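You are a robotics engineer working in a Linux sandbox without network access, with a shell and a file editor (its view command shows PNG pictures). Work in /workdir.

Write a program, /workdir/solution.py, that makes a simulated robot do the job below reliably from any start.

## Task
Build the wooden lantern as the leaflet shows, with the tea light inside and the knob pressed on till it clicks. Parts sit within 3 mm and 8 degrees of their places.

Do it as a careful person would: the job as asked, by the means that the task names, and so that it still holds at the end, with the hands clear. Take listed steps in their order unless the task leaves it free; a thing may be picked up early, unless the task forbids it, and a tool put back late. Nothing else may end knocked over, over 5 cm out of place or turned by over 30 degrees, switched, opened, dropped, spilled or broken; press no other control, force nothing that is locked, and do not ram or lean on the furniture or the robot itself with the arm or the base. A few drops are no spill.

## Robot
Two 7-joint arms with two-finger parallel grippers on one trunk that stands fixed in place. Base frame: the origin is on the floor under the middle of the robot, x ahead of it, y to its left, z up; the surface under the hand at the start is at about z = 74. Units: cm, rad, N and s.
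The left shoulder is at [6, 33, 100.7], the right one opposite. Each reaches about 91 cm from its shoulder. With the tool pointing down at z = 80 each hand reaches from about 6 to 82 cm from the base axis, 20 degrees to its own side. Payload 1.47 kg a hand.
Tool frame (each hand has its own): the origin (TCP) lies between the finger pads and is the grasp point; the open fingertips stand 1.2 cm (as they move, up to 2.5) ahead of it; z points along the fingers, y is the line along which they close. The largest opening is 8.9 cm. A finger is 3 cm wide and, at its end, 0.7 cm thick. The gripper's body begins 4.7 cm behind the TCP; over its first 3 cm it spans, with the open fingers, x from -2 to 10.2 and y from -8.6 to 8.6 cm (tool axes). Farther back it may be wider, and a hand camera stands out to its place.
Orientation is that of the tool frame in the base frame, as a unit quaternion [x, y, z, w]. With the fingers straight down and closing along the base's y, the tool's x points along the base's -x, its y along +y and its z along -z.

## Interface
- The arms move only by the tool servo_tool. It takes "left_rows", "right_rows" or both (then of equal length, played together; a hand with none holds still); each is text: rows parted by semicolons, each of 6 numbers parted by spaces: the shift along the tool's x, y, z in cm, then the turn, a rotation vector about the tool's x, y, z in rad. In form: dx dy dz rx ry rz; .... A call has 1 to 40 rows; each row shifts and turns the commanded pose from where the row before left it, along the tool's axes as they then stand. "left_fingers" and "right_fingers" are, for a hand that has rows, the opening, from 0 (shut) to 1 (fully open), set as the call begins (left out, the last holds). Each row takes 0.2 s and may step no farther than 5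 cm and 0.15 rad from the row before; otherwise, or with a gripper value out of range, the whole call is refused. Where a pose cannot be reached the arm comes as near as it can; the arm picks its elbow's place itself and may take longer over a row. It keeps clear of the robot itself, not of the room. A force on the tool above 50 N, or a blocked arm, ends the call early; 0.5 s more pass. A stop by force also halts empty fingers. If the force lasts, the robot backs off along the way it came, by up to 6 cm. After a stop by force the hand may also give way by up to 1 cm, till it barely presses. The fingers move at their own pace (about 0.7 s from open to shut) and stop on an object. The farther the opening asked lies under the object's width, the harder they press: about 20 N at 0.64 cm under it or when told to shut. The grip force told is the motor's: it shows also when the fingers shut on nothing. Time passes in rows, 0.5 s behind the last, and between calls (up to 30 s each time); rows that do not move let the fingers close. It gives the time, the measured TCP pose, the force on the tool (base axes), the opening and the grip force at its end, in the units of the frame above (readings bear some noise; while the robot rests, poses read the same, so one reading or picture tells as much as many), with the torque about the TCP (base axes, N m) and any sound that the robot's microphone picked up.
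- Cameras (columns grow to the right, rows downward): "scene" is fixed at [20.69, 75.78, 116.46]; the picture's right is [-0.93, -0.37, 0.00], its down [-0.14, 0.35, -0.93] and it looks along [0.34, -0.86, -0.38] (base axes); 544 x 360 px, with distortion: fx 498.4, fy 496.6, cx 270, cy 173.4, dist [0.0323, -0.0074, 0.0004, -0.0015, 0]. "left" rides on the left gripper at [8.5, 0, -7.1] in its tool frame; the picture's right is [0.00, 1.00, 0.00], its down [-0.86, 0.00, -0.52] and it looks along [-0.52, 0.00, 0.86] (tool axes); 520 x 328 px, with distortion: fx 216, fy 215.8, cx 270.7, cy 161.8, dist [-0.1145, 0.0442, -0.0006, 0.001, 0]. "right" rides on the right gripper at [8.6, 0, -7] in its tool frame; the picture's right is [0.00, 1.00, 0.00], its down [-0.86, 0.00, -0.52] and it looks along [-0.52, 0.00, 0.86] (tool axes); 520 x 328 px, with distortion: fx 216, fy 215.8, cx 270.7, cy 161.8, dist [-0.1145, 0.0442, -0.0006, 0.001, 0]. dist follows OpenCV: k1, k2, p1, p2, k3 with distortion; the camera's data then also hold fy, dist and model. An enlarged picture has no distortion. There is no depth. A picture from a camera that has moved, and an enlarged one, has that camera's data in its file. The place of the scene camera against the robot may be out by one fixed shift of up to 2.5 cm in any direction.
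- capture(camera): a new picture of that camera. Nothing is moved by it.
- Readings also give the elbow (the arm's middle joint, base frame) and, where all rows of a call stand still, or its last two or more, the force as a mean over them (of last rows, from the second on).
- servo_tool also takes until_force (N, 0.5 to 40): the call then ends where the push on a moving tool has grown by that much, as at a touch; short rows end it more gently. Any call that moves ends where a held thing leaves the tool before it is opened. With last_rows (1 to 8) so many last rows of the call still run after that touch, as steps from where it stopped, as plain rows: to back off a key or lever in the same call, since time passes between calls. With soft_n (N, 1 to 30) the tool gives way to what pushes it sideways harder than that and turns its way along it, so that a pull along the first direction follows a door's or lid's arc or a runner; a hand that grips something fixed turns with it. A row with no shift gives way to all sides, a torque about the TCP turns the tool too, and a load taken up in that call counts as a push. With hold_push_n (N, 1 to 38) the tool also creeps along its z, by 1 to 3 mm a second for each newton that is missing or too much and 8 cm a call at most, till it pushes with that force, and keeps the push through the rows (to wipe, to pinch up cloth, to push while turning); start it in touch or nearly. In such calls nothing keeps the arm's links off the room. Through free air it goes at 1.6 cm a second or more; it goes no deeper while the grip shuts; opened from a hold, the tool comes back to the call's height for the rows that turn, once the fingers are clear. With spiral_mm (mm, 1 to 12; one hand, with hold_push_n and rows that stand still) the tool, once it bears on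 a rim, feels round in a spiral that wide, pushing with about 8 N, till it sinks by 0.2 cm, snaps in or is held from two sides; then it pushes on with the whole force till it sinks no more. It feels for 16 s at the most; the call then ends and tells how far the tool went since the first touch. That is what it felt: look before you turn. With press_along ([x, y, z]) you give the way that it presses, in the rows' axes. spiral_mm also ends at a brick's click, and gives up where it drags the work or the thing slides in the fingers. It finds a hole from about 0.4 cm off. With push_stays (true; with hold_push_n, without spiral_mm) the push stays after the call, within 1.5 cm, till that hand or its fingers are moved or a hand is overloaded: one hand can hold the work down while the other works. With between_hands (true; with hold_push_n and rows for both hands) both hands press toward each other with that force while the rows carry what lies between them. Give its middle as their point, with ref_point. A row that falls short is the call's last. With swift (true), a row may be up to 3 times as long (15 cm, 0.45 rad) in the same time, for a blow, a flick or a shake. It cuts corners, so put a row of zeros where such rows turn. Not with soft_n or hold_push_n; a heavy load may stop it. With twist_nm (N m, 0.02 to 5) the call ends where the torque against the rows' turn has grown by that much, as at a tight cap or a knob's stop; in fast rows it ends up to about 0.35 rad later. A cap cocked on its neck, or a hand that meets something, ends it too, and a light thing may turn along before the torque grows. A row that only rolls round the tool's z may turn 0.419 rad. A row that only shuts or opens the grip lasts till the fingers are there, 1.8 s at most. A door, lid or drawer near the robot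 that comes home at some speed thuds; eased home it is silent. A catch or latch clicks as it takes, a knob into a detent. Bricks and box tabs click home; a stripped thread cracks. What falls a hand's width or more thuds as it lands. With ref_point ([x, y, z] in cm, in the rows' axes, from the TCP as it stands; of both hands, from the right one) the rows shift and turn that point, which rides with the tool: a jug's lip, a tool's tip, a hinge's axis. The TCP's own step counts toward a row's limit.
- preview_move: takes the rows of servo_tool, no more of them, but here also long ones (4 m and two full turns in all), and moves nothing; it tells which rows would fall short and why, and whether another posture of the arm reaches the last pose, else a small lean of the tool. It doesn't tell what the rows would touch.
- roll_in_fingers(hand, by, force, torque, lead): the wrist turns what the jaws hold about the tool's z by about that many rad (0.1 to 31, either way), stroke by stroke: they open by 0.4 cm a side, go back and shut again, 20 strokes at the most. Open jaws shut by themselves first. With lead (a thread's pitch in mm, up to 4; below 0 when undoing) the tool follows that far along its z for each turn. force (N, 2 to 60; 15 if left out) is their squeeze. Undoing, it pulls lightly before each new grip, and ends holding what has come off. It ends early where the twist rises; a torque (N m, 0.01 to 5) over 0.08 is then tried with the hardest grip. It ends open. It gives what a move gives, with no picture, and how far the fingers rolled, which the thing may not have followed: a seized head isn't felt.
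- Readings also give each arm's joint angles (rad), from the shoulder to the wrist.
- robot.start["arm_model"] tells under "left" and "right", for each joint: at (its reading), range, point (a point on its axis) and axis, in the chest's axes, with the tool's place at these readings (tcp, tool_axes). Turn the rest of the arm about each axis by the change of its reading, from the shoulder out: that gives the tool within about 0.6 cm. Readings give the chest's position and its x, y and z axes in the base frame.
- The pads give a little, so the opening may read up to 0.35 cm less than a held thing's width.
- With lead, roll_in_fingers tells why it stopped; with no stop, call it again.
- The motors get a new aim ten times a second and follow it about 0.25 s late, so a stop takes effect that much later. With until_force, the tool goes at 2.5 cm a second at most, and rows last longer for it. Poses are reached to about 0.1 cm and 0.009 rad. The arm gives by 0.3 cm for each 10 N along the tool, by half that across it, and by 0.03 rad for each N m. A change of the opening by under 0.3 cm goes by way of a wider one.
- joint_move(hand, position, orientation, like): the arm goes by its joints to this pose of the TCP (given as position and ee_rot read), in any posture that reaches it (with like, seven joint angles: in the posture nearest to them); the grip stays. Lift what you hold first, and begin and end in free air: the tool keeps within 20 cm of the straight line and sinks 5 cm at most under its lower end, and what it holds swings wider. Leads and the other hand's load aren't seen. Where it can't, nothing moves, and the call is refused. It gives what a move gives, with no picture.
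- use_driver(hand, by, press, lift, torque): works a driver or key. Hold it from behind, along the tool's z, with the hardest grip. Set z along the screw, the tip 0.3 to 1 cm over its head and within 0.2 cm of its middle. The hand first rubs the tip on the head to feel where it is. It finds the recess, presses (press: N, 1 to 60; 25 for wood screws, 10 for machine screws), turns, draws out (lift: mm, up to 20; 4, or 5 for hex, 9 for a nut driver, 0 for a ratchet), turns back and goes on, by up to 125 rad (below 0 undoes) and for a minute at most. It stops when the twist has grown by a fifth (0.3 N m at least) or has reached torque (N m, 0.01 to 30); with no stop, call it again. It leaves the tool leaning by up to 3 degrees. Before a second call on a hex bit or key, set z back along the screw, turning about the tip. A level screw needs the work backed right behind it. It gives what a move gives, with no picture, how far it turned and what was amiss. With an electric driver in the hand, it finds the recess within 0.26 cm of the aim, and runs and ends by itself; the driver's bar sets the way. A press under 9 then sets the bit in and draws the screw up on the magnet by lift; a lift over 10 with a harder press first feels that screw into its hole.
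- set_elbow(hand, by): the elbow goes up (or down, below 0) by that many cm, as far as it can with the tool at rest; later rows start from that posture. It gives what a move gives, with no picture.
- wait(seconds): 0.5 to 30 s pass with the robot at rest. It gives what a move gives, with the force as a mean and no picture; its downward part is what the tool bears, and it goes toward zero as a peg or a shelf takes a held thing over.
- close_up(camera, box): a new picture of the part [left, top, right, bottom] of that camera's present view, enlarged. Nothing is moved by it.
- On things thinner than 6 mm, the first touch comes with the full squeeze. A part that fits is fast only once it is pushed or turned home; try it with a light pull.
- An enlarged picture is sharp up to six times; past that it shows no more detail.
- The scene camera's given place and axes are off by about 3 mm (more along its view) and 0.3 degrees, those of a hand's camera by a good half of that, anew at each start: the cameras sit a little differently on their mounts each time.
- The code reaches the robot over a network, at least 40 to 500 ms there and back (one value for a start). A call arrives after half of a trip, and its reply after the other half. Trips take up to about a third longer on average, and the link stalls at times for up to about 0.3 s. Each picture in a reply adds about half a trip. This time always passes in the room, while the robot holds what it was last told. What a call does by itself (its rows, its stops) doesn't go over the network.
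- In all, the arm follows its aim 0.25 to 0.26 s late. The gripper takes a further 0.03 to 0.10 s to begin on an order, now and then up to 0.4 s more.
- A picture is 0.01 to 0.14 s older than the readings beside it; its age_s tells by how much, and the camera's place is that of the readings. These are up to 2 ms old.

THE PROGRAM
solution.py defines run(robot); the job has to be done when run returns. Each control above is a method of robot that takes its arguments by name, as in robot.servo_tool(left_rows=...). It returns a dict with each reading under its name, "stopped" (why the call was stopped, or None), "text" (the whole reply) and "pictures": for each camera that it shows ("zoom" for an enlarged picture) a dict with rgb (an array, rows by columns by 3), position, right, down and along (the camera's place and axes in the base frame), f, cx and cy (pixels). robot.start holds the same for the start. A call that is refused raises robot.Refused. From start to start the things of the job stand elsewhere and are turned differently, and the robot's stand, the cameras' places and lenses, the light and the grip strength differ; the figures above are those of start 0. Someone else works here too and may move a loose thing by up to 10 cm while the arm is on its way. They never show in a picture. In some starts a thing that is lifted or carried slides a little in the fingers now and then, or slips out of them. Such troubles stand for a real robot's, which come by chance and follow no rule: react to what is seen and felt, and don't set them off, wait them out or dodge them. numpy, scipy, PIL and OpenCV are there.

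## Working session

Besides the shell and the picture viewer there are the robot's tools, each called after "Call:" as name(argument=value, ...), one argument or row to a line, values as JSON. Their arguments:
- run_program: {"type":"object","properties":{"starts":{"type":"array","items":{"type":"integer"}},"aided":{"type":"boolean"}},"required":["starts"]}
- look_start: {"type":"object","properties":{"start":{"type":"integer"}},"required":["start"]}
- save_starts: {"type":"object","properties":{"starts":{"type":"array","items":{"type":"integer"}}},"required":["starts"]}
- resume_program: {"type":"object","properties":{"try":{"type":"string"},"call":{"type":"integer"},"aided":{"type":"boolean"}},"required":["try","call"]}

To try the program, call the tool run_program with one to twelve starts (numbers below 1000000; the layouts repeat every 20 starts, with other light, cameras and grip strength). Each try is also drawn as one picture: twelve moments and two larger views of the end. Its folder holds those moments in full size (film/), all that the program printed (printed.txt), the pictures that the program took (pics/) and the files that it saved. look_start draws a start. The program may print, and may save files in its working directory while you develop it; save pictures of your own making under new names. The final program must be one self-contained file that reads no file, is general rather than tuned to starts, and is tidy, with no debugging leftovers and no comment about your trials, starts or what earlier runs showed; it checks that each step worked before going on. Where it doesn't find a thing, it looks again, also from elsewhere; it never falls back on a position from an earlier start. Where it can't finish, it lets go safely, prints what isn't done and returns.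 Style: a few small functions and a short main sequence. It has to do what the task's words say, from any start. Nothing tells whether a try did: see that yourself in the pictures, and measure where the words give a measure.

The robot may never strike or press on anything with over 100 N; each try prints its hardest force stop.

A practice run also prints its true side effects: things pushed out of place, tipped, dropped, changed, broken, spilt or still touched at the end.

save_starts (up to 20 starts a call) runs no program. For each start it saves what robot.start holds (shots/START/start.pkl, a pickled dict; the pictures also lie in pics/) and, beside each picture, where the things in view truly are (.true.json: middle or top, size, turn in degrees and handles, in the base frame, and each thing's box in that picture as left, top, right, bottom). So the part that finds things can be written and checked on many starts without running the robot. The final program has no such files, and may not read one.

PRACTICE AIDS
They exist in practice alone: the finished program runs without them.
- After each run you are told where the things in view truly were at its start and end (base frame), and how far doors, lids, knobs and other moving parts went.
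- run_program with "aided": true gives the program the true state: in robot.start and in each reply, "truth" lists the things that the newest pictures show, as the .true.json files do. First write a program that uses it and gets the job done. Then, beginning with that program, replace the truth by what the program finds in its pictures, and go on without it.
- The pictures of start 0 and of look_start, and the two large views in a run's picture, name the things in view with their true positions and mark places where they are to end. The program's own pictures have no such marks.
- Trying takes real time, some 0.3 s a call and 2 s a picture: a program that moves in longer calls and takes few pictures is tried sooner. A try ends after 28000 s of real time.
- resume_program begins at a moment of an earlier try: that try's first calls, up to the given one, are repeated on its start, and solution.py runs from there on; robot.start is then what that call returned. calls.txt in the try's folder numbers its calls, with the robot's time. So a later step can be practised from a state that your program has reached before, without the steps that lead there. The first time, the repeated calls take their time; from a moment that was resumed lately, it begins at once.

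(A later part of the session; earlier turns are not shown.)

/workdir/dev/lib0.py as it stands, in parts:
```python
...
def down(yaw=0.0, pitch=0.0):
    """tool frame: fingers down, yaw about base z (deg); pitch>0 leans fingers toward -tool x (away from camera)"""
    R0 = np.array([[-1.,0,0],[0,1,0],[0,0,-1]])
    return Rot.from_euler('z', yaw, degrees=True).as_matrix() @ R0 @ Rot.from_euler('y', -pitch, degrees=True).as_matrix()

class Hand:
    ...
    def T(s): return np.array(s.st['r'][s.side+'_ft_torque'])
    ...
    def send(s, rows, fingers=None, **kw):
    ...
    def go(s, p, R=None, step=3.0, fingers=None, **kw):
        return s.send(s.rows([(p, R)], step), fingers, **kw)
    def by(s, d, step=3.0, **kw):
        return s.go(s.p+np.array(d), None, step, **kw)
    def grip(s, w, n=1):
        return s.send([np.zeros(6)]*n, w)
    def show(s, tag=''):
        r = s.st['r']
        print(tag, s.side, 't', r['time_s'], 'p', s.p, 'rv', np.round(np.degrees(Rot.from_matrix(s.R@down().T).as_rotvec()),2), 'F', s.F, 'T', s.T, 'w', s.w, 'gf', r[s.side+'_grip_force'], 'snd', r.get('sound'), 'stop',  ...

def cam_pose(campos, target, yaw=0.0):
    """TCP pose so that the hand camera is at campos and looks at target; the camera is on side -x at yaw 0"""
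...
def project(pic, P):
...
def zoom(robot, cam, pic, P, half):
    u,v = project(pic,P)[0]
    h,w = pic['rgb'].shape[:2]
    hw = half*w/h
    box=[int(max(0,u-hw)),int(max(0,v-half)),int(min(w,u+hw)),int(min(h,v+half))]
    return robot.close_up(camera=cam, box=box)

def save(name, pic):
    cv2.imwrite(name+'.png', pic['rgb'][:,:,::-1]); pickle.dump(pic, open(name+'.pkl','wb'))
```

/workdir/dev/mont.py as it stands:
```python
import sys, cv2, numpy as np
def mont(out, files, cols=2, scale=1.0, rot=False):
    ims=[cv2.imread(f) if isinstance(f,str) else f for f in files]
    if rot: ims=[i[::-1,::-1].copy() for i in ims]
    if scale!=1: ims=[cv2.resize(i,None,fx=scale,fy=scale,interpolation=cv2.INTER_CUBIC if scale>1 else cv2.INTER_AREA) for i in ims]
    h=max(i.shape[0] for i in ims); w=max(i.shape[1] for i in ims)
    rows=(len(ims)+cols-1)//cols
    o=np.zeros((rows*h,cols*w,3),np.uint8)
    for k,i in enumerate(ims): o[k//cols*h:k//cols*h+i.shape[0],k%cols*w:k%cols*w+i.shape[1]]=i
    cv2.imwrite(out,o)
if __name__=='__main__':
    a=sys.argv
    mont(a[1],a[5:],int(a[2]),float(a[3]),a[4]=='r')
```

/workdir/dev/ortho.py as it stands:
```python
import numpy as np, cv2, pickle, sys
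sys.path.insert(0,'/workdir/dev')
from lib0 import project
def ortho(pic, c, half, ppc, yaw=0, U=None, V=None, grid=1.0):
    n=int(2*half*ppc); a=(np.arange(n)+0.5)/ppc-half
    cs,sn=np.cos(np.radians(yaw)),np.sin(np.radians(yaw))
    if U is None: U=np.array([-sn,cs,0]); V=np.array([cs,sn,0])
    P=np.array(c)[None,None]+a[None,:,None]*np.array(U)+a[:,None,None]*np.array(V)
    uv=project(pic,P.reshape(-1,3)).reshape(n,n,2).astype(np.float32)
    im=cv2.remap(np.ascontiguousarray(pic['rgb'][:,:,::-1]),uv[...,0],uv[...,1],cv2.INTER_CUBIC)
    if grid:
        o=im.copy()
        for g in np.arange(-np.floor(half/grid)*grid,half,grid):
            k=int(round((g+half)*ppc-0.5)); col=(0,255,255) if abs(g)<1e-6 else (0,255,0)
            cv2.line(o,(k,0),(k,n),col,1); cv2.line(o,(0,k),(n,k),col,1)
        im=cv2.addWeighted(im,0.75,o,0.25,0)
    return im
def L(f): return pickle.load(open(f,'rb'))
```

View /workdir/v/a.png

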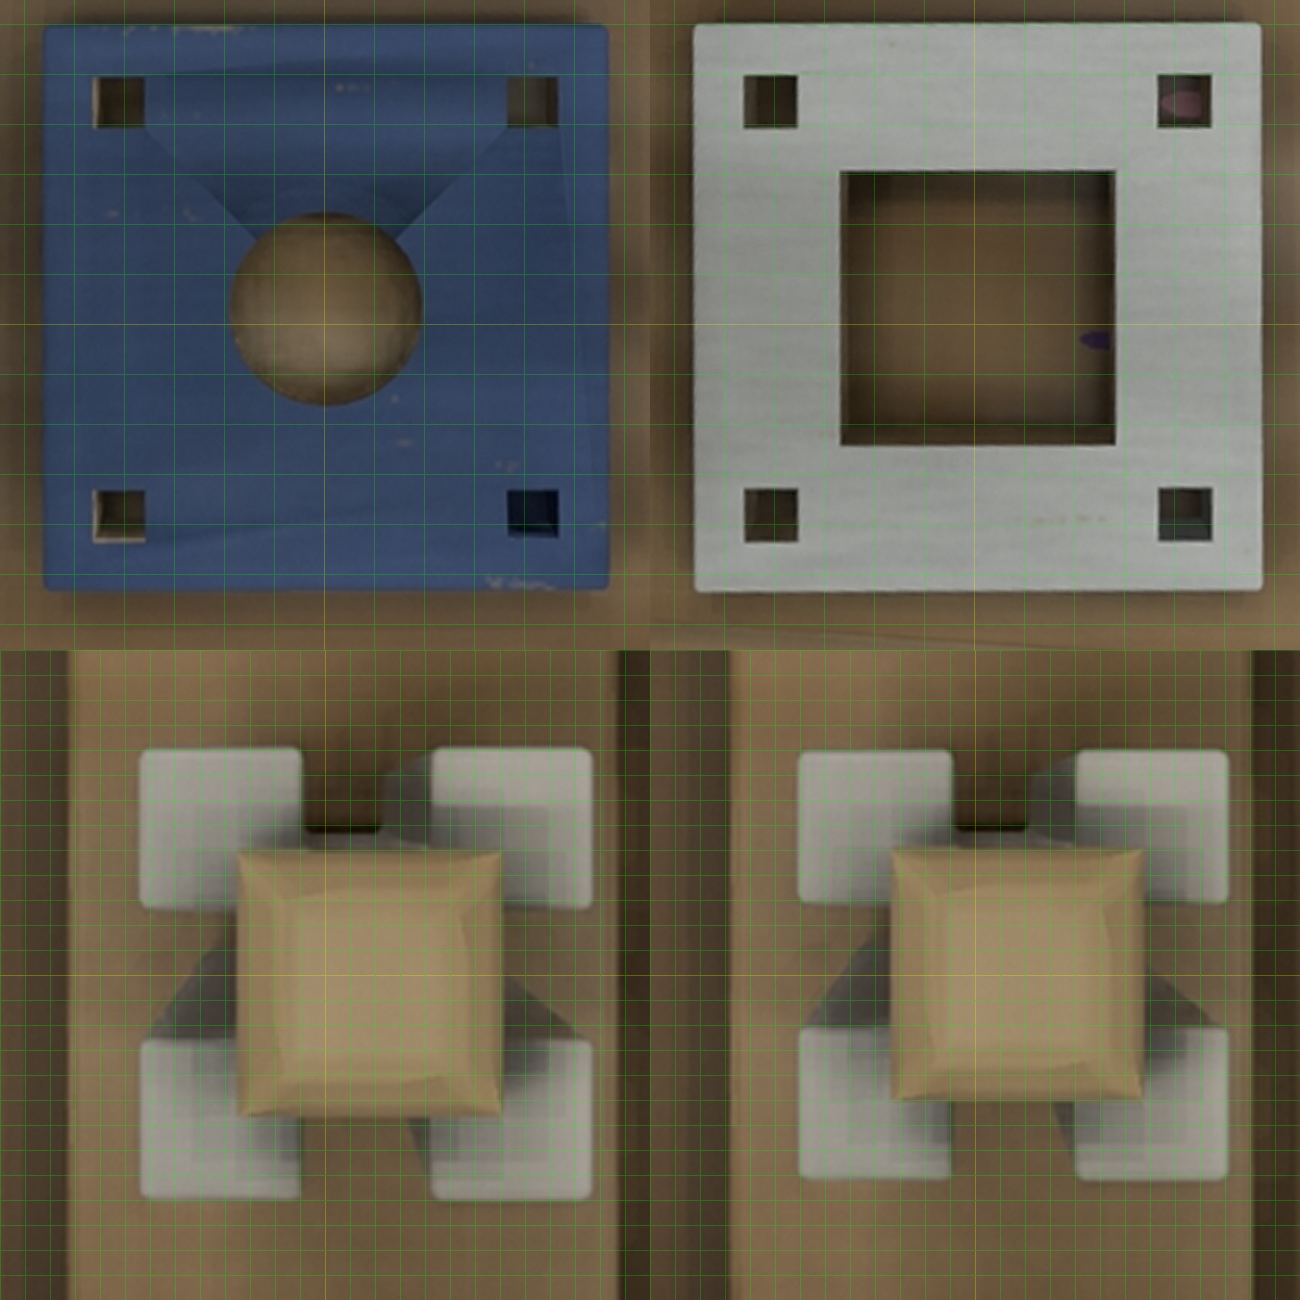

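```bash
cd /workdir; cat > dev/e2.py <<'E'
def truth(r,name):
    return [t for t in r['truth'] if name in t['name']]
def run(robot):
    st={'r':robot.start}
    L,R=Hand(robot,'left',st),Hand(robot,'right',st)
    B=np.array(truth(robot.start,'base')[0]['centre'])+[0,0,0.9]
    data=[]
    for H,O,park in [(R,L,[30,45,109]),(L,R,[30,-45,109])]:
        O.go(park,down())
        for yaw,c in [(0,[-2,0,24]),(0,[-12,0,20]),(0,[-8,8,22]),(0,[-8,-8,22]),(-45,[-3,3,24]),(-90,[0,3,24]),(-90,[0,12,22]),(0,[-4,0,34]),(45,[-3,-3,24]),(90,[0,-3,24]),(90,[0,-12,22]),(0,[-2,0,24])]:
            p,Q=cam_pose(B+c,B,yaw)
            H.go(p,Q); H.show(str((yaw,c)));
            print('    err',np.round(H.p-p,2), st['r'][H.side+'_joint angles'])
            pic=robot.capture(camera=H.side)['pictures'][H.side]
            z=zoom(robot,H.side,pic,B,70*24/np.linalg.norm(c))['pictures']['zoom']
            r=robot.wait(seconds=0.5); st['r']=r; H.show('   later')
            z2=zoom(robot,H.side,pic,B,70*24/np.linalg.norm(c))['pictures']['zoom']
            data.append(dict(side=H.side,pic=pic,z=z,z2=z2,p=H.p,R=H.R,q=st['r'][H.side+'_joint angles']))
    pickle.dump((B,data),open('cal.pkl','wb'))
    print(robot.preview_move(left_rows='-40 -20 10 0 0 0'))
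E
cat dev/lib0.py dev/e2.py > solution.py
```

```text
(no output)
```

Call:
run_program(
  starts=[0],
  aided=true,
)

```text
start 0: the program ran to its end; ended at 94 s after 123 calls; force stops 0; side effects: none; picture: runs/003_start0/film.png
truly, at the start (base frame, cm): battery tea light middle [35.0, 17.1, 76.8], turned 10.0 degrees; lantern post middle [42.5, 33.0, 81.3], turned -90.0 degrees; lantern post middle [47.5, 33.0, 81.3], turned -90.0 degrees; lantern post middle [52.5, 33.0, 81.3], turned -90.0 degrees; lantern post middle [57.5, 33.0, 81.3], turned -90.0 degrees; lantern panel middle [44.0, 21.0, 80.1], turned -90.0 degrees; lantern panel middle [48.0, 21.0, 80.1], turned -90.0 degrees; lantern panel middle [52.0, 21.0, 80.1], turned -90.0 degrees; lantern panel middle [56.0, 21.0, 80.1], turned -90.0 degrees; lantern frame middle [53.5, -12.5, 75.5], turned -86.0 degrees; lantern roof middle [35.5, -22.9, 78.0], turned 57.0 degrees; lantern knob middle [62.7, 1.5, 75.3], turned -126.0 degrees; lantern base middle [50.0, 3.5, 75.8], turned -90.0 degrees; lantern project board middle [46.0, 3.5, 75.1], turned -90.0 degrees; lantern leaflet middle [79.7, 4.5, 87.3], turned -89.0 degrees
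truly, at the end (base frame, cm): battery tea light middle [35.0, 17.1, 76.8], turned 10.0 degrees; lantern post middle [42.5, 33.0, 81.3], turned -90.0 degrees; lantern post middle [47.5, 33.0, 81.3], turned -90.0 degrees; lantern post middle [52.5, 33.0, 81.3], turned -90.0 degrees; lantern post middle [57.5, 33.0, 81.3], turned -90.0 degrees; lantern panel middle [44.0, 21.0, 80.1], turned -90.0 degrees; lantern panel middle [48.0, 21.0, 80.1], turned -90.0 degrees; lantern panel middle [52.0, 21.0, 80.1], turned -90.0 degrees; lantern panel middle [56.0, 21.0, 80.1], turned -90.0 degrees; lantern frame middle [53.5, -12.5, 75.5], turned -86.0 degrees; lantern roof middle [35.5, -22.9, 78.0], turned 57.0 degrees; lantern knob middle [62.7, 1.5, 75.3], turned -126.0 degrees; lantern base middle [50.0, 3.5, 75.8], turned -90.0 degrees; lantern project board middle [46.0, 3.5, 75.1], turned -90.0 degrees; lantern leaflet middle [79.7, 4.5, 87.3], turned -89.0 degrees
0.55] rv [-0.12 26.49  0.  ] F [-0.2 -0.2  0.6] T [-0.01  0.01  0.02] w 8.9 gf 0.0 snd None stop None
{'stopped': None, 'text': 'left hand would fall short: row 1 (row 1: the arm is stretched; short by 38.3 cm and 0.0 rad; no clear posture reaches the last pose from here)', 'left hand would fall short': 'row 1 (row 1: the arm is stretched; short by 38.3 cm and 0.0 rad; no clear posture reaches the last pose from here)', 'truth': [{'name': 'battery tea light', 'centre': [35.0, 17.1, 76.8], 'size': [3.8, 3.8, 3.9], 'yaw': 10.0, 'tilt': 0, 'foot_top_z': [74.9, 78.8]}, {'name': 'lantern post', 'centre': [42.5, 33.0, 81.3], 'size': [1.8, 1.8, 12.7], 'yaw': -90.0, 'tilt': 0, 'foot_top_z': [75.0, 87.7]}, {'name': 'lantern post', 'centre': [47.5, 33.0, 81.3], 'size': [1.8, 1.8, 12.7], 'yaw': -90.0, 'tilt': 0, 'foot_top_z':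 [75.0, 87.7]}, {'name': 'lantern post', 'centre': [52.5, 33.0, 81.3], 'size': [1.8, 1.8, 12.7], 'yaw': -90.0, 'tilt': 0, 'foot_top_z': [75.0, 87.7]}, {'name': 'lantern post', 'centre': [57.5, 33.0, 81.3], 'size': [1.8, 1.8, 12.7], 'yaw': -90.0, 'tilt': 0, 'foot_top_z': [75.0, 87.7]}, {'name': 'lantern panel', 'centre': [44.0, 21.0, 80.1], 'size': [7.3, 0.4, 10.4], 'yaw': -90.0, 'tilt': 0, 'foot_top_z': [74.9, 85.2]}, {'name': 'lantern panel', 'centre': [48.0, 21.0, 80.1], 'size': [7.3, 0.4, 10.4], 'yaw': -90.0, 'tilt': 0, 'foot_top_z': [74.9, 85.2]}, {'name': 'lantern panel', 'centre': [52.0, 21.0, 80.1], 'size': [7.3, 0.4, 10.4], 'yaw': -90.0, 'tilt': 0, 'foot_top_z': [74.9, 85.2]}, {'name': 'lantern panel', 'centre': [56.0, 21.0, 80.1], 'size': [7.3, 0.4, 10.4], 'yaw': -90.0, 'tilt': 0, 'foot_top_z': [74.9, 85.2]}, {'name': 'lantern frame', 'centre': [53.5, -12.5, 75.5], 'size': [11.6, 11.6, 1.2], 'yaw': -86.0, 'tilt': 0, 'foot_top_z': [74.9, 76.1]}, {'name': 'lantern roof', 'centre': [35.5, -22.9, 78.0], 'size': [10.6, 10.6, 6.2], 'yaw': 57.0, 'tilt': 0, 'foot_top_z': [74.9, 81.1]}, {'name': 'lantern knob', 'centre': [62.7, 1.5, 75.3], 'size': [2.5, 2.5, 2.6], 'yaw': -126.0, 'tilt': 0, 'foot_top_z': [74.0, 76.6]}, {'name': 'lantern base', 'centre': [50.0, 3.5, 75.8], 'size': [11.6, 11.6, 1.8], 'yaw': -90.0, 'tilt': 0, 'foot_top_z': [74.9, 76.7]}, {'name': 'lantern project board', 'centre': [46.0, 3.5, 75.1], 'size': [72.0, 30.0, 2.3], 'yaw': -90.0, 'tilt': 0, 'foot_top_z': [74.0, 76.3]}, {'name': 'lantern leaflet', 'centre': [79.7, 4.5, 87.3], 'size': [42.0, 19.3, 26.5], 'yaw': -89.0, 'tilt': 0, 'foot_top_z': [74.0, 100.5]}], 'pictures': {}}
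```

```bash
cd /workdir; cut -c1-130 runs/003_start0/printed.txt | head -21; cat > dev/cal1.py <<'E'
import sys; sys.path.insert(0,'/workdir/dev')
from ortho import *; from mont import mont
from scipy.spatial.transform import Rotation as Rot
from scipy.optimize import least_squares
from scipy.ndimage import map_coordinates, gaussian_filter1d
B,data=L('runs/003_start0/cal.pkl')
def sq(c,h,sign):
    out=[]
    for n in ([1,0],[0,1],[-1,0],[0,-1]):
        n=np.array(n); t=np.array([-n[1],n[0]])
        for s in np.linspace(-0.8,0.8,20 if h>2 else 5):
            out.append(np.r_[c+n*h+t*s*h, n*sign])
    return out
def model(g):
    a,s,h=g
    o=sq(np.zeros(2),a,1)
    for c in ([1,1],[1,-1],[-1,1],[-1,-1]): o+=sq(np.array(c)*s,h,-1)
    o=np.array(o); return np.c_[o[:,:2],0*o[:,0]],np.c_[o[:,2:],0*o[:,0]]
def corr(pic,x):
    C=np.c_[pic['right'],pic['down'],pic['along']]
    C2=C@Rot.from_rotvec(x[3:6]).as_matrix()
    q=dict(pic); q['position']=pic['position']+C@x[:3]; q['right'],q['down'],q['along']=C2.T; q['f']=pic['f']*(1+x[6])
    return q
def world(P,b): return P@Rot.from_rotvec(b[3:6]).as_matrix().T+b[:3]
def measure(pic,P,N,rng):
    im=pic['rgb'].astype(float); sc=im[...,2]-im[...,0]*0.9
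    u=project(pic,P); t=project(pic,P+0.01*np.cross([0,0,1],N))-u; n=np.c_[t[:,1],-t[:,0]]; n/=np.linalg.norm(n,axis=1)[:,None]
    n*=np.sign(((project(pic,P+0.01*N)-u)*n).sum(1))[:,None]
    s=np.arange(-rng,rng+.01,0.25)
    S=u[:,None]+n[:,None]*s[None,:,None]
    pr=map_coordinates(sc,[S[...,1],S[...,0]],order=1,mode='nearest')
    g=-gaussian_filter1d(pr,4,axis=1,order=1)*4
    k=g.argmax(1); ok=(k>0)&(k<len(s)-1)&(g.max(1)>4)
    view=P-pic['position']; ok[:80]&=((view*N).sum(1)>0)[:80]
    return u+n*s[k][:,None],n,ok
for side in('right','left'):
  for key in ('z','z2'):
    D=[d for d in data if d['side']==side]
    x=np.r_[np.zeros(7),B,0,0,0,5.8,4.25,0.53]
    for rng in (14,8,4,3):
        P,N=model(x[13:]); 
        M=[measure(corr(d[key],x),world(P,x[7:13]),N,rng) for d in D]
        def res(x,split=False):
            P,N=model(x[13:]); W=world(P,x[7:13])
            r=[((project(corr(d[key],x),W)-m)*n).sum(1)[ok] for d,(m,n,ok) in zip(D,M)]
            return r if split else np.concatenate(r+[[x[6]*1000,(x[13]-5.8)*1000,(x[14]-4.25)*100,(x[15]-.53)*100]] if rng>5 else r)
        x=least_squares(res,x,loss='soft_l1',f_scale=0.5).x
    print(side,key,'cam t',x[:3].round(3),'rot deg',np.degrees(x[3:6]).round(3),'f',x[6].round(4),'base',x[7:10].round(3),np.degrees(x[10:13]).round(3),'geom',x[13:].round(3))
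    print('   med abs px',[np.median(abs(r)).round(2).item() for r in res(x,True)])
    # per view xy shift
    out=[]
    for d,(m,n,ok) in zip(D,M):
        P,N=model(x[13:])
        f=lambda e:((project(corr(d[key],x),world(P,x[7:13]+np.r_[e[0],e[1],0,0,0,e[2]]))-m)*n).sum(1)[ok]
        e=least_squares(f,np.zeros(3),loss='soft_l1',f_scale=0.5).x; out.append(np.r_[e[:2]*10,np.degrees(e[2])].round(2).tolist())
    print('   per view mm,mm,deg',out)
for d in data[:3]+data[12:15]:
    z=d['z2']; print(d['R'].T@(z['position']-d['p']), (d['R'].T@np.c_[z['right'],z['down'],z['along']]).round(3).ravel(), z['f'])
E
python3 dev/cal1.py
```

```text
(0, [-2, 0, 24]) right t 4.5 p [52.52  3.5  90.67] rv [ 0.12 26.35  0.12] F [0.9 0.1 0. ] T [-0.03  0.01 -0.01] w 8.89 gf 0.0 snd 
    err [0.01 0.   0.09] [0.497, 0.881, 0.131, 0.909, 0.155, 1.737, -2.546]
   later right t 5.9 p [52.52  3.5  90.66] rv [ 0.12 26.35  0.12] F [ 0.6  0.1 -0.7] T [-0.02  0.02  0.03] w 8.89 gf 0.1 snd None 
(0, [-12, 0, 20]) right t 7.4 p [46.52  3.37 89.73] rv [-0.11  0.34  0.  ] F [ 0.6 -0.5 -0.8] T [ 0.01  0.02 -0.02] w 8.89 gf 0.0 
    err [ 0.   -0.13  0.12] [0.641, 0.319, 0.101, 1.838, -0.035, 0.991, -2.386]
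   later right t 8.8 p [46.49  3.42 89.83] rv [-0.11  0.34  0.  ] F [-0.5  1.1 -0.1] T [ 0.01  0.01 -0.01] w 8.89 gf 0.0 snd None 
(0, [-8, 8, 22]) right t 10.4 p [48.81  8.28 90.5 ] rv [-17.06  11.18  -8.3 ] F [-0.7 -0.4  0.1] T [-0.02  0.02  0.04] w 8.89 gf 0
    err [-0.01  0.16 -0.15] [0.752, 0.869, 0.07, 0.908, -0.094, 1.721, -2.185]
   later right t 11.7 p [48.87  8.23 90.5 ] rv [-17.06  11.18  -8.3 ] F [-0.1  0.6 -0.2] T [-0.02  0.02  0.01] w 8.89 gf 0.0 snd N
(0, [-8, -8, 22]) right t 14.4 p [48.87 -1.12 90.63] rv [17.06 11.07  8.07] F [ 0.   0.6 -0.1] T [0.02 0.05 0.01] w 8.89 gf 0.0 sn
    err [ 0.05 -0.   -0.02] [0.354, 0.311, 0.171, 1.85, 0.346, 1.059, -2.948]
   later right t 15.7 p [48.87 -1.11 90.64] rv [17.06 11.07  8.07] F [-0.4 -0.1 -0.5] T [-0.02  0.    0.01] w 8.89 gf 0.1 snd None
(-45, [-3, 3, 24]) right t 18.1 p [50.73  2.55 90.85] rv [  8.39  20.45 -44.45] F [ 0.  -0.5 -0.4] T [-0.01  0.03 -0.01] w 8.89 gf
    err [-0.1  -0.12 -0.18] [0.473, 0.461, 0.079, 1.614, 0.356, 1.185, -1.967]
   later right t 19.5 p [50.7   2.55 90.86] rv [  8.4   20.34 -44.24] F [ 0.1  0.5 -0.7] T [ 0.02 -0.02  0.01] w 8.89 gf 0.0 snd N
(-90, [0, 3, 24]) right t 21.6 p [49.87  1.63 90.82] rv [ 18.83  18.96 -88.63] F [-0.4 -0.9 -0.2] T [ 0.   -0.01  0.02] w 8.89 gf 
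    err [-0.13  0.05  0.05] [0.538, 0.223, 0.031, 2.025, 0.529, 0.731, -1.367]
   later right t 22.9 p [49.92  1.62 90.85] rv [ 18.84  18.84 -88.81] F [ 0.6 -0.3 -0.6] T [-0.01  0.01  0.01] w 8.89 gf 0.0 snd N
(-90, [0, 12, 22]) right t 24.6 p [50.09  7.38 91.24] rv [  2.04   1.66 -90.15] F [-0.5  0.9  0.1] T [-0.02 -0.02  0.02] w 8.89 gf
    err [ 0.09  0.1  -0.03] [0.801, 0.454, -0.086, 1.604, 0.077, 1.058, -0.881]
   later right t 26.0 p [50.09  7.35 91.22] rv [  2.16   1.78 -90.15] F [ 0.4 -0.4  0.5] T [ 0.01  0.01 -0.01] w 8.89 gf 0.0 snd N
right z cam t [-0.085  0.308 -0.356] rot deg [-0.016  0.048 -0.332] f -0.0068 base [49.99   3.459 76.695] [-0.314  0.242  0.465] geom [5.809 4.246 0.523]
   med abs px [0.24, 0.25, 0.27, 0.25, 0.25, 0.24, 0.37, 0.24, 0.24, 0.24, 0.26, 0.24]
   per view mm,mm,deg [[0.07, -0.05, 0.0], [-0.08, 0.02, -0.07], [0.18, -0.06, -0.07], [-0.07, -0.08, 0.04], [-0.05, 0.13, -0.02], [-0.05, -0.05, -0.01], [0.11, -0.12, 0.01], [0.06, 0.02, -0.04], [-0.02, -0.06, 0.01], [-0.07, 0.06, 0.04], [0.09, 0.08, 0.05], [-0.14, -0.03, -0.0]]
right z2 cam t [-0.082  0.317 -0.361] rot deg [-0.021  0.044 -0.618] f -0.0184 base [49.995  3.458 76.716] [-0.33   0.265  0.745] geom [5.876 4.294 0.529]
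   med abs px [0.24, 0.48, 0.26, 0.26, 0.25, 0.25, 0.25, 0.23, 0.22, 0.25, 0.28, 0.24]
   per view mm,mm,deg [[0.13, -0.03, 0.01], [0.06, 0.21, -0.08], [0.14, -0.02, -0.07], [-0.09, -0.13, 0.06], [0.0, 0.12, -0.02], [-0.1, -0.09, -0.01], [0.01, -0.11, -0.01], [0.05, 0.04, -0.01], [-0.03, 0.04, 0.01], [-0.03, -0.24, 0.01], [0.07, 0.14, 0.08], [-0.13, -0.05, -0.01]]
left z cam t [-0.06   0.25   0.187] rot deg [ 0.231 -0.009 -0.36 ] f -0.0198 base [50.169  3.578 76.666] [-0.414  0.198  0.377] geom [5.898 4.311 0.533]
   med abs px [0.26, 0.26, 0.5, 0.25, 0.25, 0.27, 0.26, 0.23, 0.24, 0.02, 0.26, 0.23]
   per view mm,mm,deg [[0.21, 0.05, -0.01], [0.01, -0.11, -0.08], [0.29, -0.17, -0.04], [-0.07, 0.06, 0.02], [-0.1, 0.05, -0.01], [-0.17, 0.09, -0.06], [0.09, 0.09, -0.02], [0.06, -0.0, -0.01], [-0.04, -0.01, -0.02], [-0.05, 0.03, 0.05], [-0.13, -0.16, 0.08], [0.02, -0.04, 0.03]]
left z2 cam t [-0.05   0.275  0.184] rot deg [ 0.258 -0.021 -0.388] f -0.0221 base [50.177  3.579 76.676] [-0.441  0.215  0.402] geom [5.91  4.321 0.534]
   med abs px [0.24, 0.26, 0.27, 0.25, 0.25, 0.25, 0.25, 0.24, 0.26, 0.23, 0.49, 0.24]
   per view mm,mm,deg [[0.05, -0.08, 0.02], [0.22, -0.07, -0.09], [0.13, 0.07, -0.06], [-0.09, 0.04, 0.03], [-0.14, 0.02, 0.0], [-0.04, 0.06, -0.02], [0.09, 0.06, -0.02], [0.08, -0.02, -0.02], [-0.06, 0.11, -0.01], [0.14, -0.0, 0.01], [-0.25, -0.07, 0.07], [-0.01, -0.09, 0.0]]
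[ 8.59615215 -0.04889159 -7.01343553] [-0.    -0.854 -0.52   1.     0.001 -0.002  0.002 -0.52   0.854] 484.9
[ 8.60232538 -0.03410846 -7.02845892] [ 0.001 -0.855 -0.519  1.     0.     0.001 -0.    -0.519  0.855] 470.4
[ 8.59536499 -0.06327306 -7.04870182] [ 0.    -0.855 -0.519  1.     0.001 -0.     0.001 -0.519  0.855] 499.5
[ 8.35916718  0.06843665 -7.07479615] [ 0.001 -0.856 -0.518  1.     0.001 -0.001  0.001 -0.518  0.856] 488.7
[ 8.38185969  0.07534347 -7.00012511] [-0.001 -0.855 -0.519  1.    -0.001 -0.001  0.    -0.519  0.855] 469.8
[ 8.39541502  0.12076859 -7.02823745] [-0.001 -0.854 -0.52   1.     0.    -0.002  0.002 -0.52   0.854] 499.5
```

```bash
cd /workdir; grep -v later runs/003_start0/printed.txt | head -48 | sed -e 's/ t [0-9.]* p.*rv/ rv/' -e 's/ F .*//' | paste - - | tail -16 | cut -c1-170; sed -n 1,6p runs/003_start0/calls.txt | cut -c1-200
```

```text
(45, [-3, -3, 24]) right rv [-8.27 20.21 44.57]	    err [ 0.08 -0.05  0.14] [0.45, 0.88, 0.513, 0.949, -0.363, 1.766, -3.061]
(90, [0, -3, 24]) right rv [-12.51  19.8   62.91]	    err [ 0.55 -0.71  0.13] [0.255, 1.407, 1.822, 0.909, -1.564, 2.257, -3.058]
(90, [0, -12, 22]) right rv [-9.91 15.42 69.27]	    err [ 0.26  3.58 -0.38] [0.098, 1.518, 1.976, 1.192, -1.641, 2.264, -3.061]
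(0, [-2, 0, 24]) right rv [ 0.12 26.6  -0.23]	    err [-0.13  0.08 -0.02] [0.147, 1.562, 2.112, 0.819, -1.503, 2.217, -2.019]
   stopped: stopped in row 17 (right hand): the arm was blocked (upper arm on something outside); the commanded pose is now the measured one	(0, [-2, 0, 24]) left rv [ 0.
    err [ 0.02 -0.37 -0.04] [0.942, 0.859, -0.813, 1.161, 0.681, 1.808, -2.955]	(0, [-12, 0, 20]) left rv [-0.34  0.34  0.34]
    err [ 0.01  0.22 -0.07] [1.682, 0.407, -1.159, 2.016, 0.452, 1.007, -2.838]	(0, [-8, 8, 22]) left rv [-16.6   11.41  -8.07]
    err [0.02 0.07 0.05] [0.147, 0.223, 0.257, 1.962, 0.321, 1.082, -3.053]	(0, [-8, -8, 22]) left rv [16.72 10.95  8.3 ]
    err [ 0.18 -0.28  0.1 ] [0.56, 0.63, 0.211, 1.311, -0.18, 1.557, -2.208]	(-45, [-3, 3, 24]) left rv [  8.64  20.35 -44.49]
    err [-0.25  0.11 -0.04] [0.155, 0.714, 0.707, 1.321, -0.433, 1.646, -3.058]	(-90, [0, 3, 24]) left rv [ 14.13  19.54 -69.43]
    err [0.16 0.48 0.09] [-0.003, 1.534, 1.974, 1.302, -1.62, 2.363, -3.063]	(-90, [0, 12, 22]) left rv [ 14.13  19.17 -69.55]
    err [ 0.12 -4.91 -0.44] [-0.03, 1.513, 1.943, 1.325, -1.581, 2.335, -3.06]	(0, [-4, 0, 34]) left rv [ 0.   24.6   0.12]
    err [-0.03  0.   -0.01] [-0.063, 1.426, 2.129, 1.009, -1.279, 2.323, -1.911]	(45, [-3, -3, 24]) left rv [-8.4  20.11 44.35]
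    err [0.01 0.17 0.2 ] [-0.461, 1.77, 2.073, 1.663, -1.368, 1.932, -1.093]	(90, [0, -3, 24]) left rv [-18.95  18.57  88.49]
    err [-0.11 -0.02 -0.  ] [-0.782, 1.709, 1.897, 2.054, -1.419, 1.525, -0.298]	(90, [0, -12, 22]) left rv [-2.16  2.16 89.9 ]
    err [ 0.19  0.07 -0.02] [-0.389, 1.415, 1.822, 1.714, -1.367, 1.749, -0.206]	(0, [-2, 0, 24]) left rv [-0.12 26.6   0.  ]
1 2.0 s servo_tool
2 4.5 s servo_tool
3 4.6 s capture
4 4.7 s close_up
5 5.9 s wait
6 6.0 s close_up
```

```bash
cd /workdir; cat > dev/e3.py <<'E'
def truth(r,name):
    return [t for t in r['truth'] if name in t['name']]
def shot(robot,H,name,P,half):
    pic=robot.capture(camera=H.side)['pictures'][H.side]; save(name,pic)
    z=zoom(robot,H.side,pic,P,half)['pictures']['zoom']; z['tcp']=(H.p,H.R); z['P']=P; save(name+'_z',z)
def fine(H,p,R=None):
    H.go(p,R); H.go(p,R)
def run(robot):
    st={'r':robot.start}
    L,R=Hand(robot,'left',st),Hand(robot,'right',st)
    S=np.array([45,0,100.])
    def side(H,O,name,dz,half,up=0):
        sg=1 if O.side=='left' else -1
        H.go([H.p[0],H.p[1],100]); H.go(S,down()); H.show(name)
        shot(robot,H,name+'_own',S+[0,0,-dz],half*1.2)
        p,Q=cam_pose(S+[0,sg*26,-dz+up],S+[0,0,-dz],90*sg+180+0)
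        p,Q=cam_pose(S+[0,sg*26,-dz+up],S+[0,0,-dz],-90*sg)
        # camera above the tool: roll by 180
        Q2=Q@Rot.from_euler('z',180,degrees=True).as_matrix()
        Q=down(90*sg,-75); Q=Rot.from_euler('z',0).as_matrix()@Q
        return
    # small corrections
    L.go([30,45,109]); 
    for k in range(4):
        R.go([45,-10,95],down()); print('conv',np.round(R.p-[45,-10,95],2))
    for k in range(6):
        R.send([np.array([0.03,0,0,0,0,0])]); print('step',np.round(R.p-[45,-10,95],2))
    # viewer pose for the left camera: camera on top, tool pointing to -y and a little up
    def viewer(O,target,dist,elev):
        sg=1 if O.side=='left' else -1
        a=np.array([np.sin(0.6),-sg*np.cos(0.6),0])*np.cos(np.radians(elev))+np.array([0,0,-np.sin(np.radians(elev))])
        return a
    for name,P,yaw,w,dz,half in [('roof',[35.5,-22.9,81.4],-33,4.5,4,55),('knob',[62.7,1.5,76.8],0,4.5,2,28),('tea',[35,17.1,77.8],0,5.5,2,28)]:
        P=np.array(P)
        R.go([P[0],P[1],95],down(yaw),fingers=w); fine(R,P+[0,0,3]); R.go(P,step=0.5,until_force=5); R.show(name); R.grip(0); R.show(' shut')
        R.by([0,0,3],step=0.5); R.go([P[0],P[1],100]); R.go([45,-5,112],down()); R.show(' up')
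        shot(robot,R,name+'_own',R.p+[0,0,-dz],half*1.6)
        T=R.p+[0,0,-dz]
        p,Q=cam_pose(T+[-22,0,0]@Rot.from_euler('z',-60,degrees=True).as_matrix().T,T,-60)
        L.go([30,35,105],down(-20)); L.go(p,Q); L.show('viewer'); 
        shot(robot,L,name+'_side',T,half*1.2)
        L.go([30,35,105],down(-20))
        R.go([P[0],P[1],100],down(yaw)); R.go(P+[0,0,2]); R.go(P,step=0.5,until_force=4); R.grip(w); R.go([P[0],P[1],100])
E
cat dev/lib0.py dev/e3.py > solution.py
```

```text
(no output)
```

Call:
run_program(
  starts=[0],
)

```text
start 0: the program ran to its end; ended at 108 s after 71 calls; force stops 0; side effects: none; picture: runs/004_start0/film.png
truly, at the start (base frame, cm): battery tea light middle [35.0, 17.1, 76.8], turned 10.0 degrees; lantern post middle [42.5, 33.0, 81.3], turned -90.0 degrees; lantern post middle [47.5, 33.0, 81.3], turned -90.0 degrees; lantern post middle [52.5, 33.0, 81.3], turned -90.0 degrees; lantern post middle [57.5, 33.0, 81.3], turned -90.0 degrees; lantern panel middle [44.0, 21.0, 80.1], turned -90.0 degrees; lantern panel middle [48.0, 21.0, 80.1], turned -90.0 degrees; lantern panel middle [52.0, 21.0, 80.1], turned -90.0 degrees; lantern panel middle [56.0, 21.0, 80.1], turned -90.0 degrees; lantern frame middle [53.5, -12.5, 75.5], turned -86.0 degrees; lantern roof middle [35.5, -22.9, 78.0], turned 57.0 degrees; lantern knob middle [62.7, 1.5, 75.3], turned -126.0 degrees; lantern base middle [50.0, 3.5, 75.8], turned -90.0 degrees; lantern project board middle [46.0, 3.5, 75.1], turned -90.0 degrees; lantern leaflet middle [79.7, 4.5, 87.3], turned -89.0 degrees
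truly, at the end (base frame, cm): battery tea light middle [35.0, 17.3, 76.8], turned 9.0 degrees; lantern post middle [42.5, 33.0, 81.3], turned -90.0 degrees; lantern post middle [47.5, 33.0, 81.3], turned -90.0 degrees; lantern post middle [52.5, 33.0, 81.3], turned -90.0 degrees; lantern post middle [57.5, 33.0, 81.3], turned -90.0 degrees; lantern panel middle [44.0, 21.0, 80.1], turned -90.0 degrees; lantern panel middle [48.0, 21.0, 80.1], turned -90.0 degrees; lantern panel middle [52.0, 21.0, 80.1], turned -90.0 degrees; lantern panel middle [56.0, 21.0, 80.1], turned -90.0 degrees; lantern frame middle [53.5, -12.5, 75.5], turned -86.0 degrees; lantern roof middle [35.7, -22.9, 78.0], turned 57.0 degrees; lantern knob middle [62.7, 1.6, 75.3], turned -125.0 degrees; lantern project board middle [46.0, 3.5, 75.1], turned -90.0 degrees; lantern base middle [50.0, 3.5, 75.8], turned -90.0 degrees
conv [-0.06  0.04  0.03]
conv [-0.03 -0.06  0.01]
conv [ 0.05  0.08 -0.1 ]
conv [ 0.04 -0.05  0.06]
step [-0.08  0.01  0.06]
step [-0.07 -0.01  0.05]
step [-0.07  0.    0.05]
step [-0.07  0.    0.05]
step [-0.19 -0.03  0.07]
step [-0.19 -0.03  0.05]
roof right t 17.0 p [ 35.54 -22.77  81.3 ] rv [  0.12   0.23 -33.35] F [0.6 0.3 0.2] T [ 0.   -0.01  0.  ] w 4.49 gf 0.1 snd None stop None
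 shut right t 18.2 p [ 35.53 -22.77  81.32] rv [ -0.12   0.12 -33.35] F [-0.1  0.2  1.2] T [-0.05  0.03 -0.03] w 3.0 gf 19.8 snd None stop None
 up right t 24.0 p [ 44.62  -4.63 111.93] rv [-0.23 -0.34  0.  ] F [-0.2 -0.5 -0.8] T [0.   0.04 0.02] w 3.0 gf 19.9 snd None stop None
viewer left t 29.2 p [ 38.62   5.92 111.73] rv [-30.62 -52.74 -54.74] F [0.  0.5 0.8] T [ 0.03  0.   -0.01] w 8.9 gf 0.1 snd None stop None
   stopped: stopped in row 5 (right hand): the force on the tool changed by as much as was asked; the commanded pose now lies on the row's line, as far along as the tool got
knob right t 50.5 p [62.66  1.68 76.83] rv [0.   0.23 0.11] F [-0.6  0.1  0. ] T [0.01 0.03 0.02] w 4.59 gf 0.0 snd None stop None
 shut right t 51.7 p [62.66  1.69 76.86] rv [0.   0.23 0.11] F [0.1 0.2 0.1] T [ 0.01  0.01 -0.02] w 2.44 gf 20.2 snd None stop None
 up right t 57.9 p [ 45.09  -5.07 112.02] rv [-0.11  0.11  0.11] F [ 0.6  0.5 -0.7] T [0.01 0.03 0.01] w 2.44 gf 20.1 snd None stop None
viewer left t 61.7 p [ 39.45   5.07 113.69] rv [-30.39 -53.15 -54.65] F [ 1.2 -0.5  0.4] T [0.   0.03 0.  ] w 8.9 gf 0.1 snd None stop None
tea right t 83.0 p [35.11 16.84 77.69] rv [0.   0.   0.11] F [-0.1 -0.5 -0.2] T [ 0.02 -0.01  0.01] w 5.49 gf 0.0 snd None stop None
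 shut right t 84.8 p [35.15 16.9  77.74] rv [0.   0.   0.11] F [-0.4 -0.6 -0.3] T [-0.01  0.04  0.01] w 3.73 gf 19.6 snd None stop None
 up right t 91.1 p [ 44.74  -4.94 111.94] rv [0. 0. 0.] F [-0.2 -0.2  0.5] T [0.01 0.04 0.02] w 3.73 gf 19.4 snd None stop None
viewer left t 95.2 p [ 38.65   5.09 113.75] rv [-30.53 -53.17 -54.8 ] F [ 0.3  0.4 -0.1] T [0.01 0.   0.02] w 8.9 gf 0.0 snd None stop None
```

```bash
cd /workdir; d=runs/004_start0; python3 dev/mont.py v/b.png 3 1 r $d/{roof,knob,tea}_side_z.png $d/{roof,knob,tea}_own_z.png
```

```text
(no output)
```

View /workdir/v/b.png

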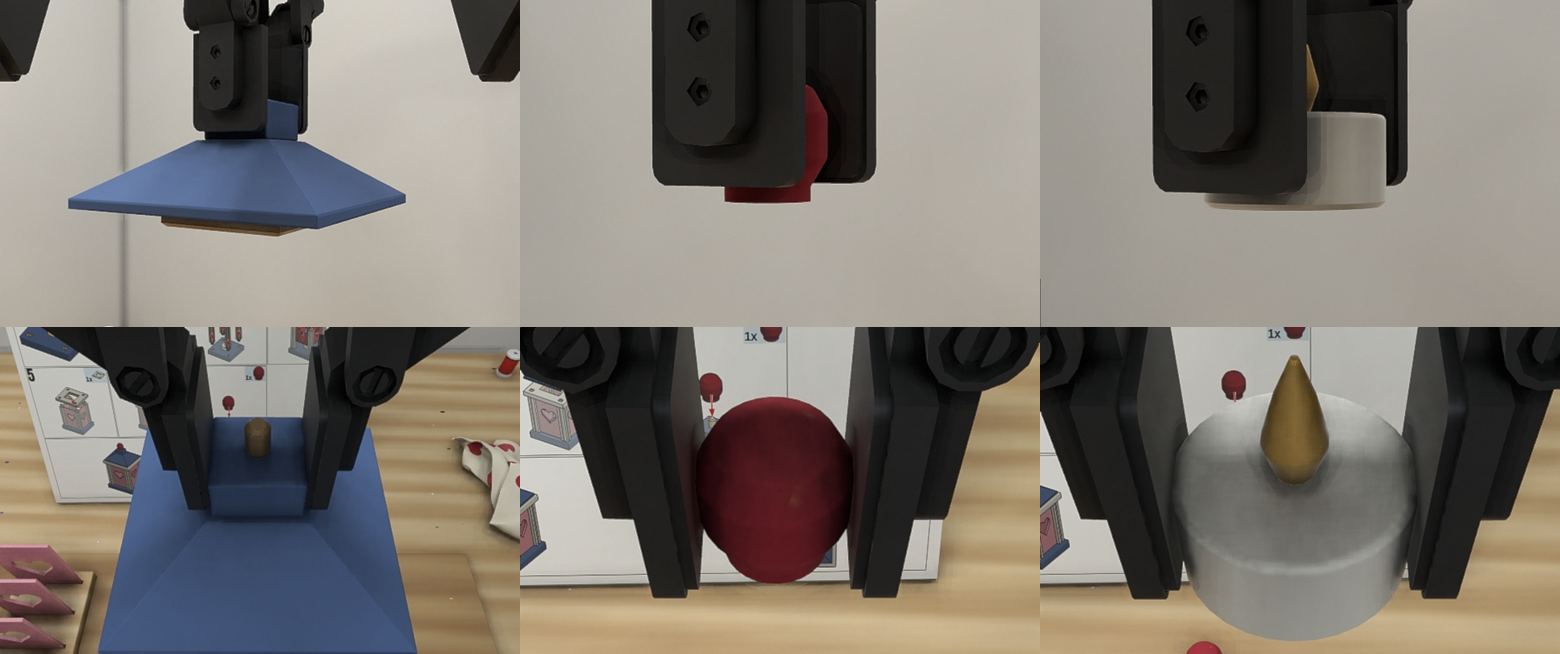

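```bash
cd /workdir; cat > dev/e4.py <<'E'
def shot(robot,H,name,P,half):
    pic=robot.capture(camera=H.side)['pictures'][H.side]
    z=zoom(robot,H.side,pic,P,half)['pictures']['zoom']; z['tcp']=(H.p,H.R); z['P']=P; save(name+'_z',z)
def fine(H,p,R=None):
    H.go(p,R); H.go(p,R)
def run(robot):
    st={'r':robot.start}
    L,R=Hand(robot,'left',st),Hand(robot,'right',st)
    log=open('log.txt','w')
    R.go([30,-40,109],down(-30))
    fine(L,[55,0,95],down(20)); p0=L.p; R0=L.R
    for ax in (0,1):
        c=np.zeros(3)
        for d in [0.04]*8+[-0.04]*12+[0.04]*4:
            row=np.zeros(6); row[ax]=d; c[ax]+=d
            L.send([row]); print(ax,c.round(2),(R0.T@(L.p-p0)).round(2),st['r']['left_joint angles'],file=log)
    for k in range(8):
        row=np.zeros(6); row[2]=-1
        L.send([row,row*0,-row*0.5,-row*0.25,-row*0.25]); print('updown',(R0.T@(L.p-p0)).round(2),st['r']['left_joint angles'],file=log)
    for k in range(10):
        row=np.zeros(6); row[2]=0.3
        L.send([row]); print('down',(R0.T@(L.p-p0)).round(2),st['r']['left_joint angles'],file=log)
    for k in range(3):
        st['r']=robot.wait(seconds=1); print('wait',(R0.T@(L.p-p0)).round(2),file=log)
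    log.close()
    # profiles: right holds, camera side toward the left; left looks along the right's tool x
    for name,P,yaw,w,dz,half in [('roof',[35.5,-22.9,81.6],-33,4.5,3,55),('knob',[62.7,1.5,77.2],0,4.5,2,22),('tea',[35,17.1,78.2],0,5.5,2,25),('frame',[53.5-0.3,-12.5+4.29,77.5],4,5,2,55)]:
        P=np.array(P)
        L.go([30,40,105],down(20))
        R.go([P[0],P[1],95],down(yaw),fingers=w); fine(R,P+[0,0,3]); R.go(P,step=0.5,until_force=5); R.grip(0); R.show(name)
        R.by([0,0,3],step=0.5); R.go([P[0],P[1],100]); fine(R,[50,-15,112],down(-90 if name!='frame' else -90)); R.show(' up')
        T=R.p+[0,0,-dz]
        p,Q=cam_pose(T+[0,22,0 if name!='frame' else -8],T,-90)
        Q2=Q@Rot.from_euler('z',0).as_matrix()
        # roll the view so the camera is above
        a=np.array([0,-1,0.]) if name!='frame' else np.array([0,-22,8.])/np.hypot(22,8); r=np.array([-1.,0,0]); d=np.cross(a,r)
        Ct=np.c_[[0,1,0],[-0.855,0,-0.5185],[-0.5185,0,0.855]]; Q=Rot.from_matrix(np.c_[r,d,a]@Ct.T).as_matrix()
        p=T-22*a-Q@np.array([8.55,0,-7.05])
        L.go([45,30,110],down(90)); L.go(p+[0,8,0],Q); fine(L,p,Q); L.show('viewer'); print(L.p-p, st['r']['left_joint angles'])
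        shot(robot,L,name+'_side',T,half*1.2)
        L.go(p+[0,8,0],Q);L.go([45,30,110],down(90))
        R.go([P[0],P[1],100],down(yaw)); R.go(P+[0,0,2]); R.go(P,step=0.5,until_force=4); R.grip(w); R.go([P[0],P[1],100])
    R.go([30,-40,109],down(-30),fingers=8.9)
    for name,P,yaw,w,dz,half in [('post',[42.5,33,87.0],90,3.5,6,70),('panel',[44,21,85.5],90,2.5,6,70)]:
        P=np.array(P)
        L.go([P[0],P[1],100],down(yaw),fingers=w); fine(L,P+[0,0,4]); L.go(P,step=0.5,until_force=5); L.grip(0); L.show(name)
        L.by([0,0,3],step=0.5); L.show(' out'); L.go([P[0],P[1],104]); fine(L,[50,15,112],down(90 if name=='post' else 180)); L.show(' up')
        shot(robot,L,name+'_own',L.p+[0,0,-4],70)
        T=L.p+[0,0,-dz]
        a=np.array([0,1,0.]); r=np.array([1.,0,0]); d=np.cross(a,r); Q=Rot.from_matrix(np.c_[r,d,a]@Ct.T).as_matrix()
        p=T-22*a-Q@np.array([8.55,0,-7.05])
        R.go([45,-30,110],down(-90)); R.go(p+[0,-8,0],Q); fine(R,p,Q); R.show('viewer')
        shot(robot,R,name+'_side',T,half)
        shot(robot,R,name+'_tip',T+[0,0,-5],28)
        R.go(p+[0,-8,0],Q);R.go([45,-30,110],down(-90))
        L.go([P[0],P[1],104],down(yaw)); fine(L,P+[0,0,2.5]); L.go(P,step=0.3,until_force=4); L.show('back'); L.grip(w); L.go([P[0],P[1],100])
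E
cat dev/lib0.py dev/e4.py > solution.py
```

```text
(no output)
```

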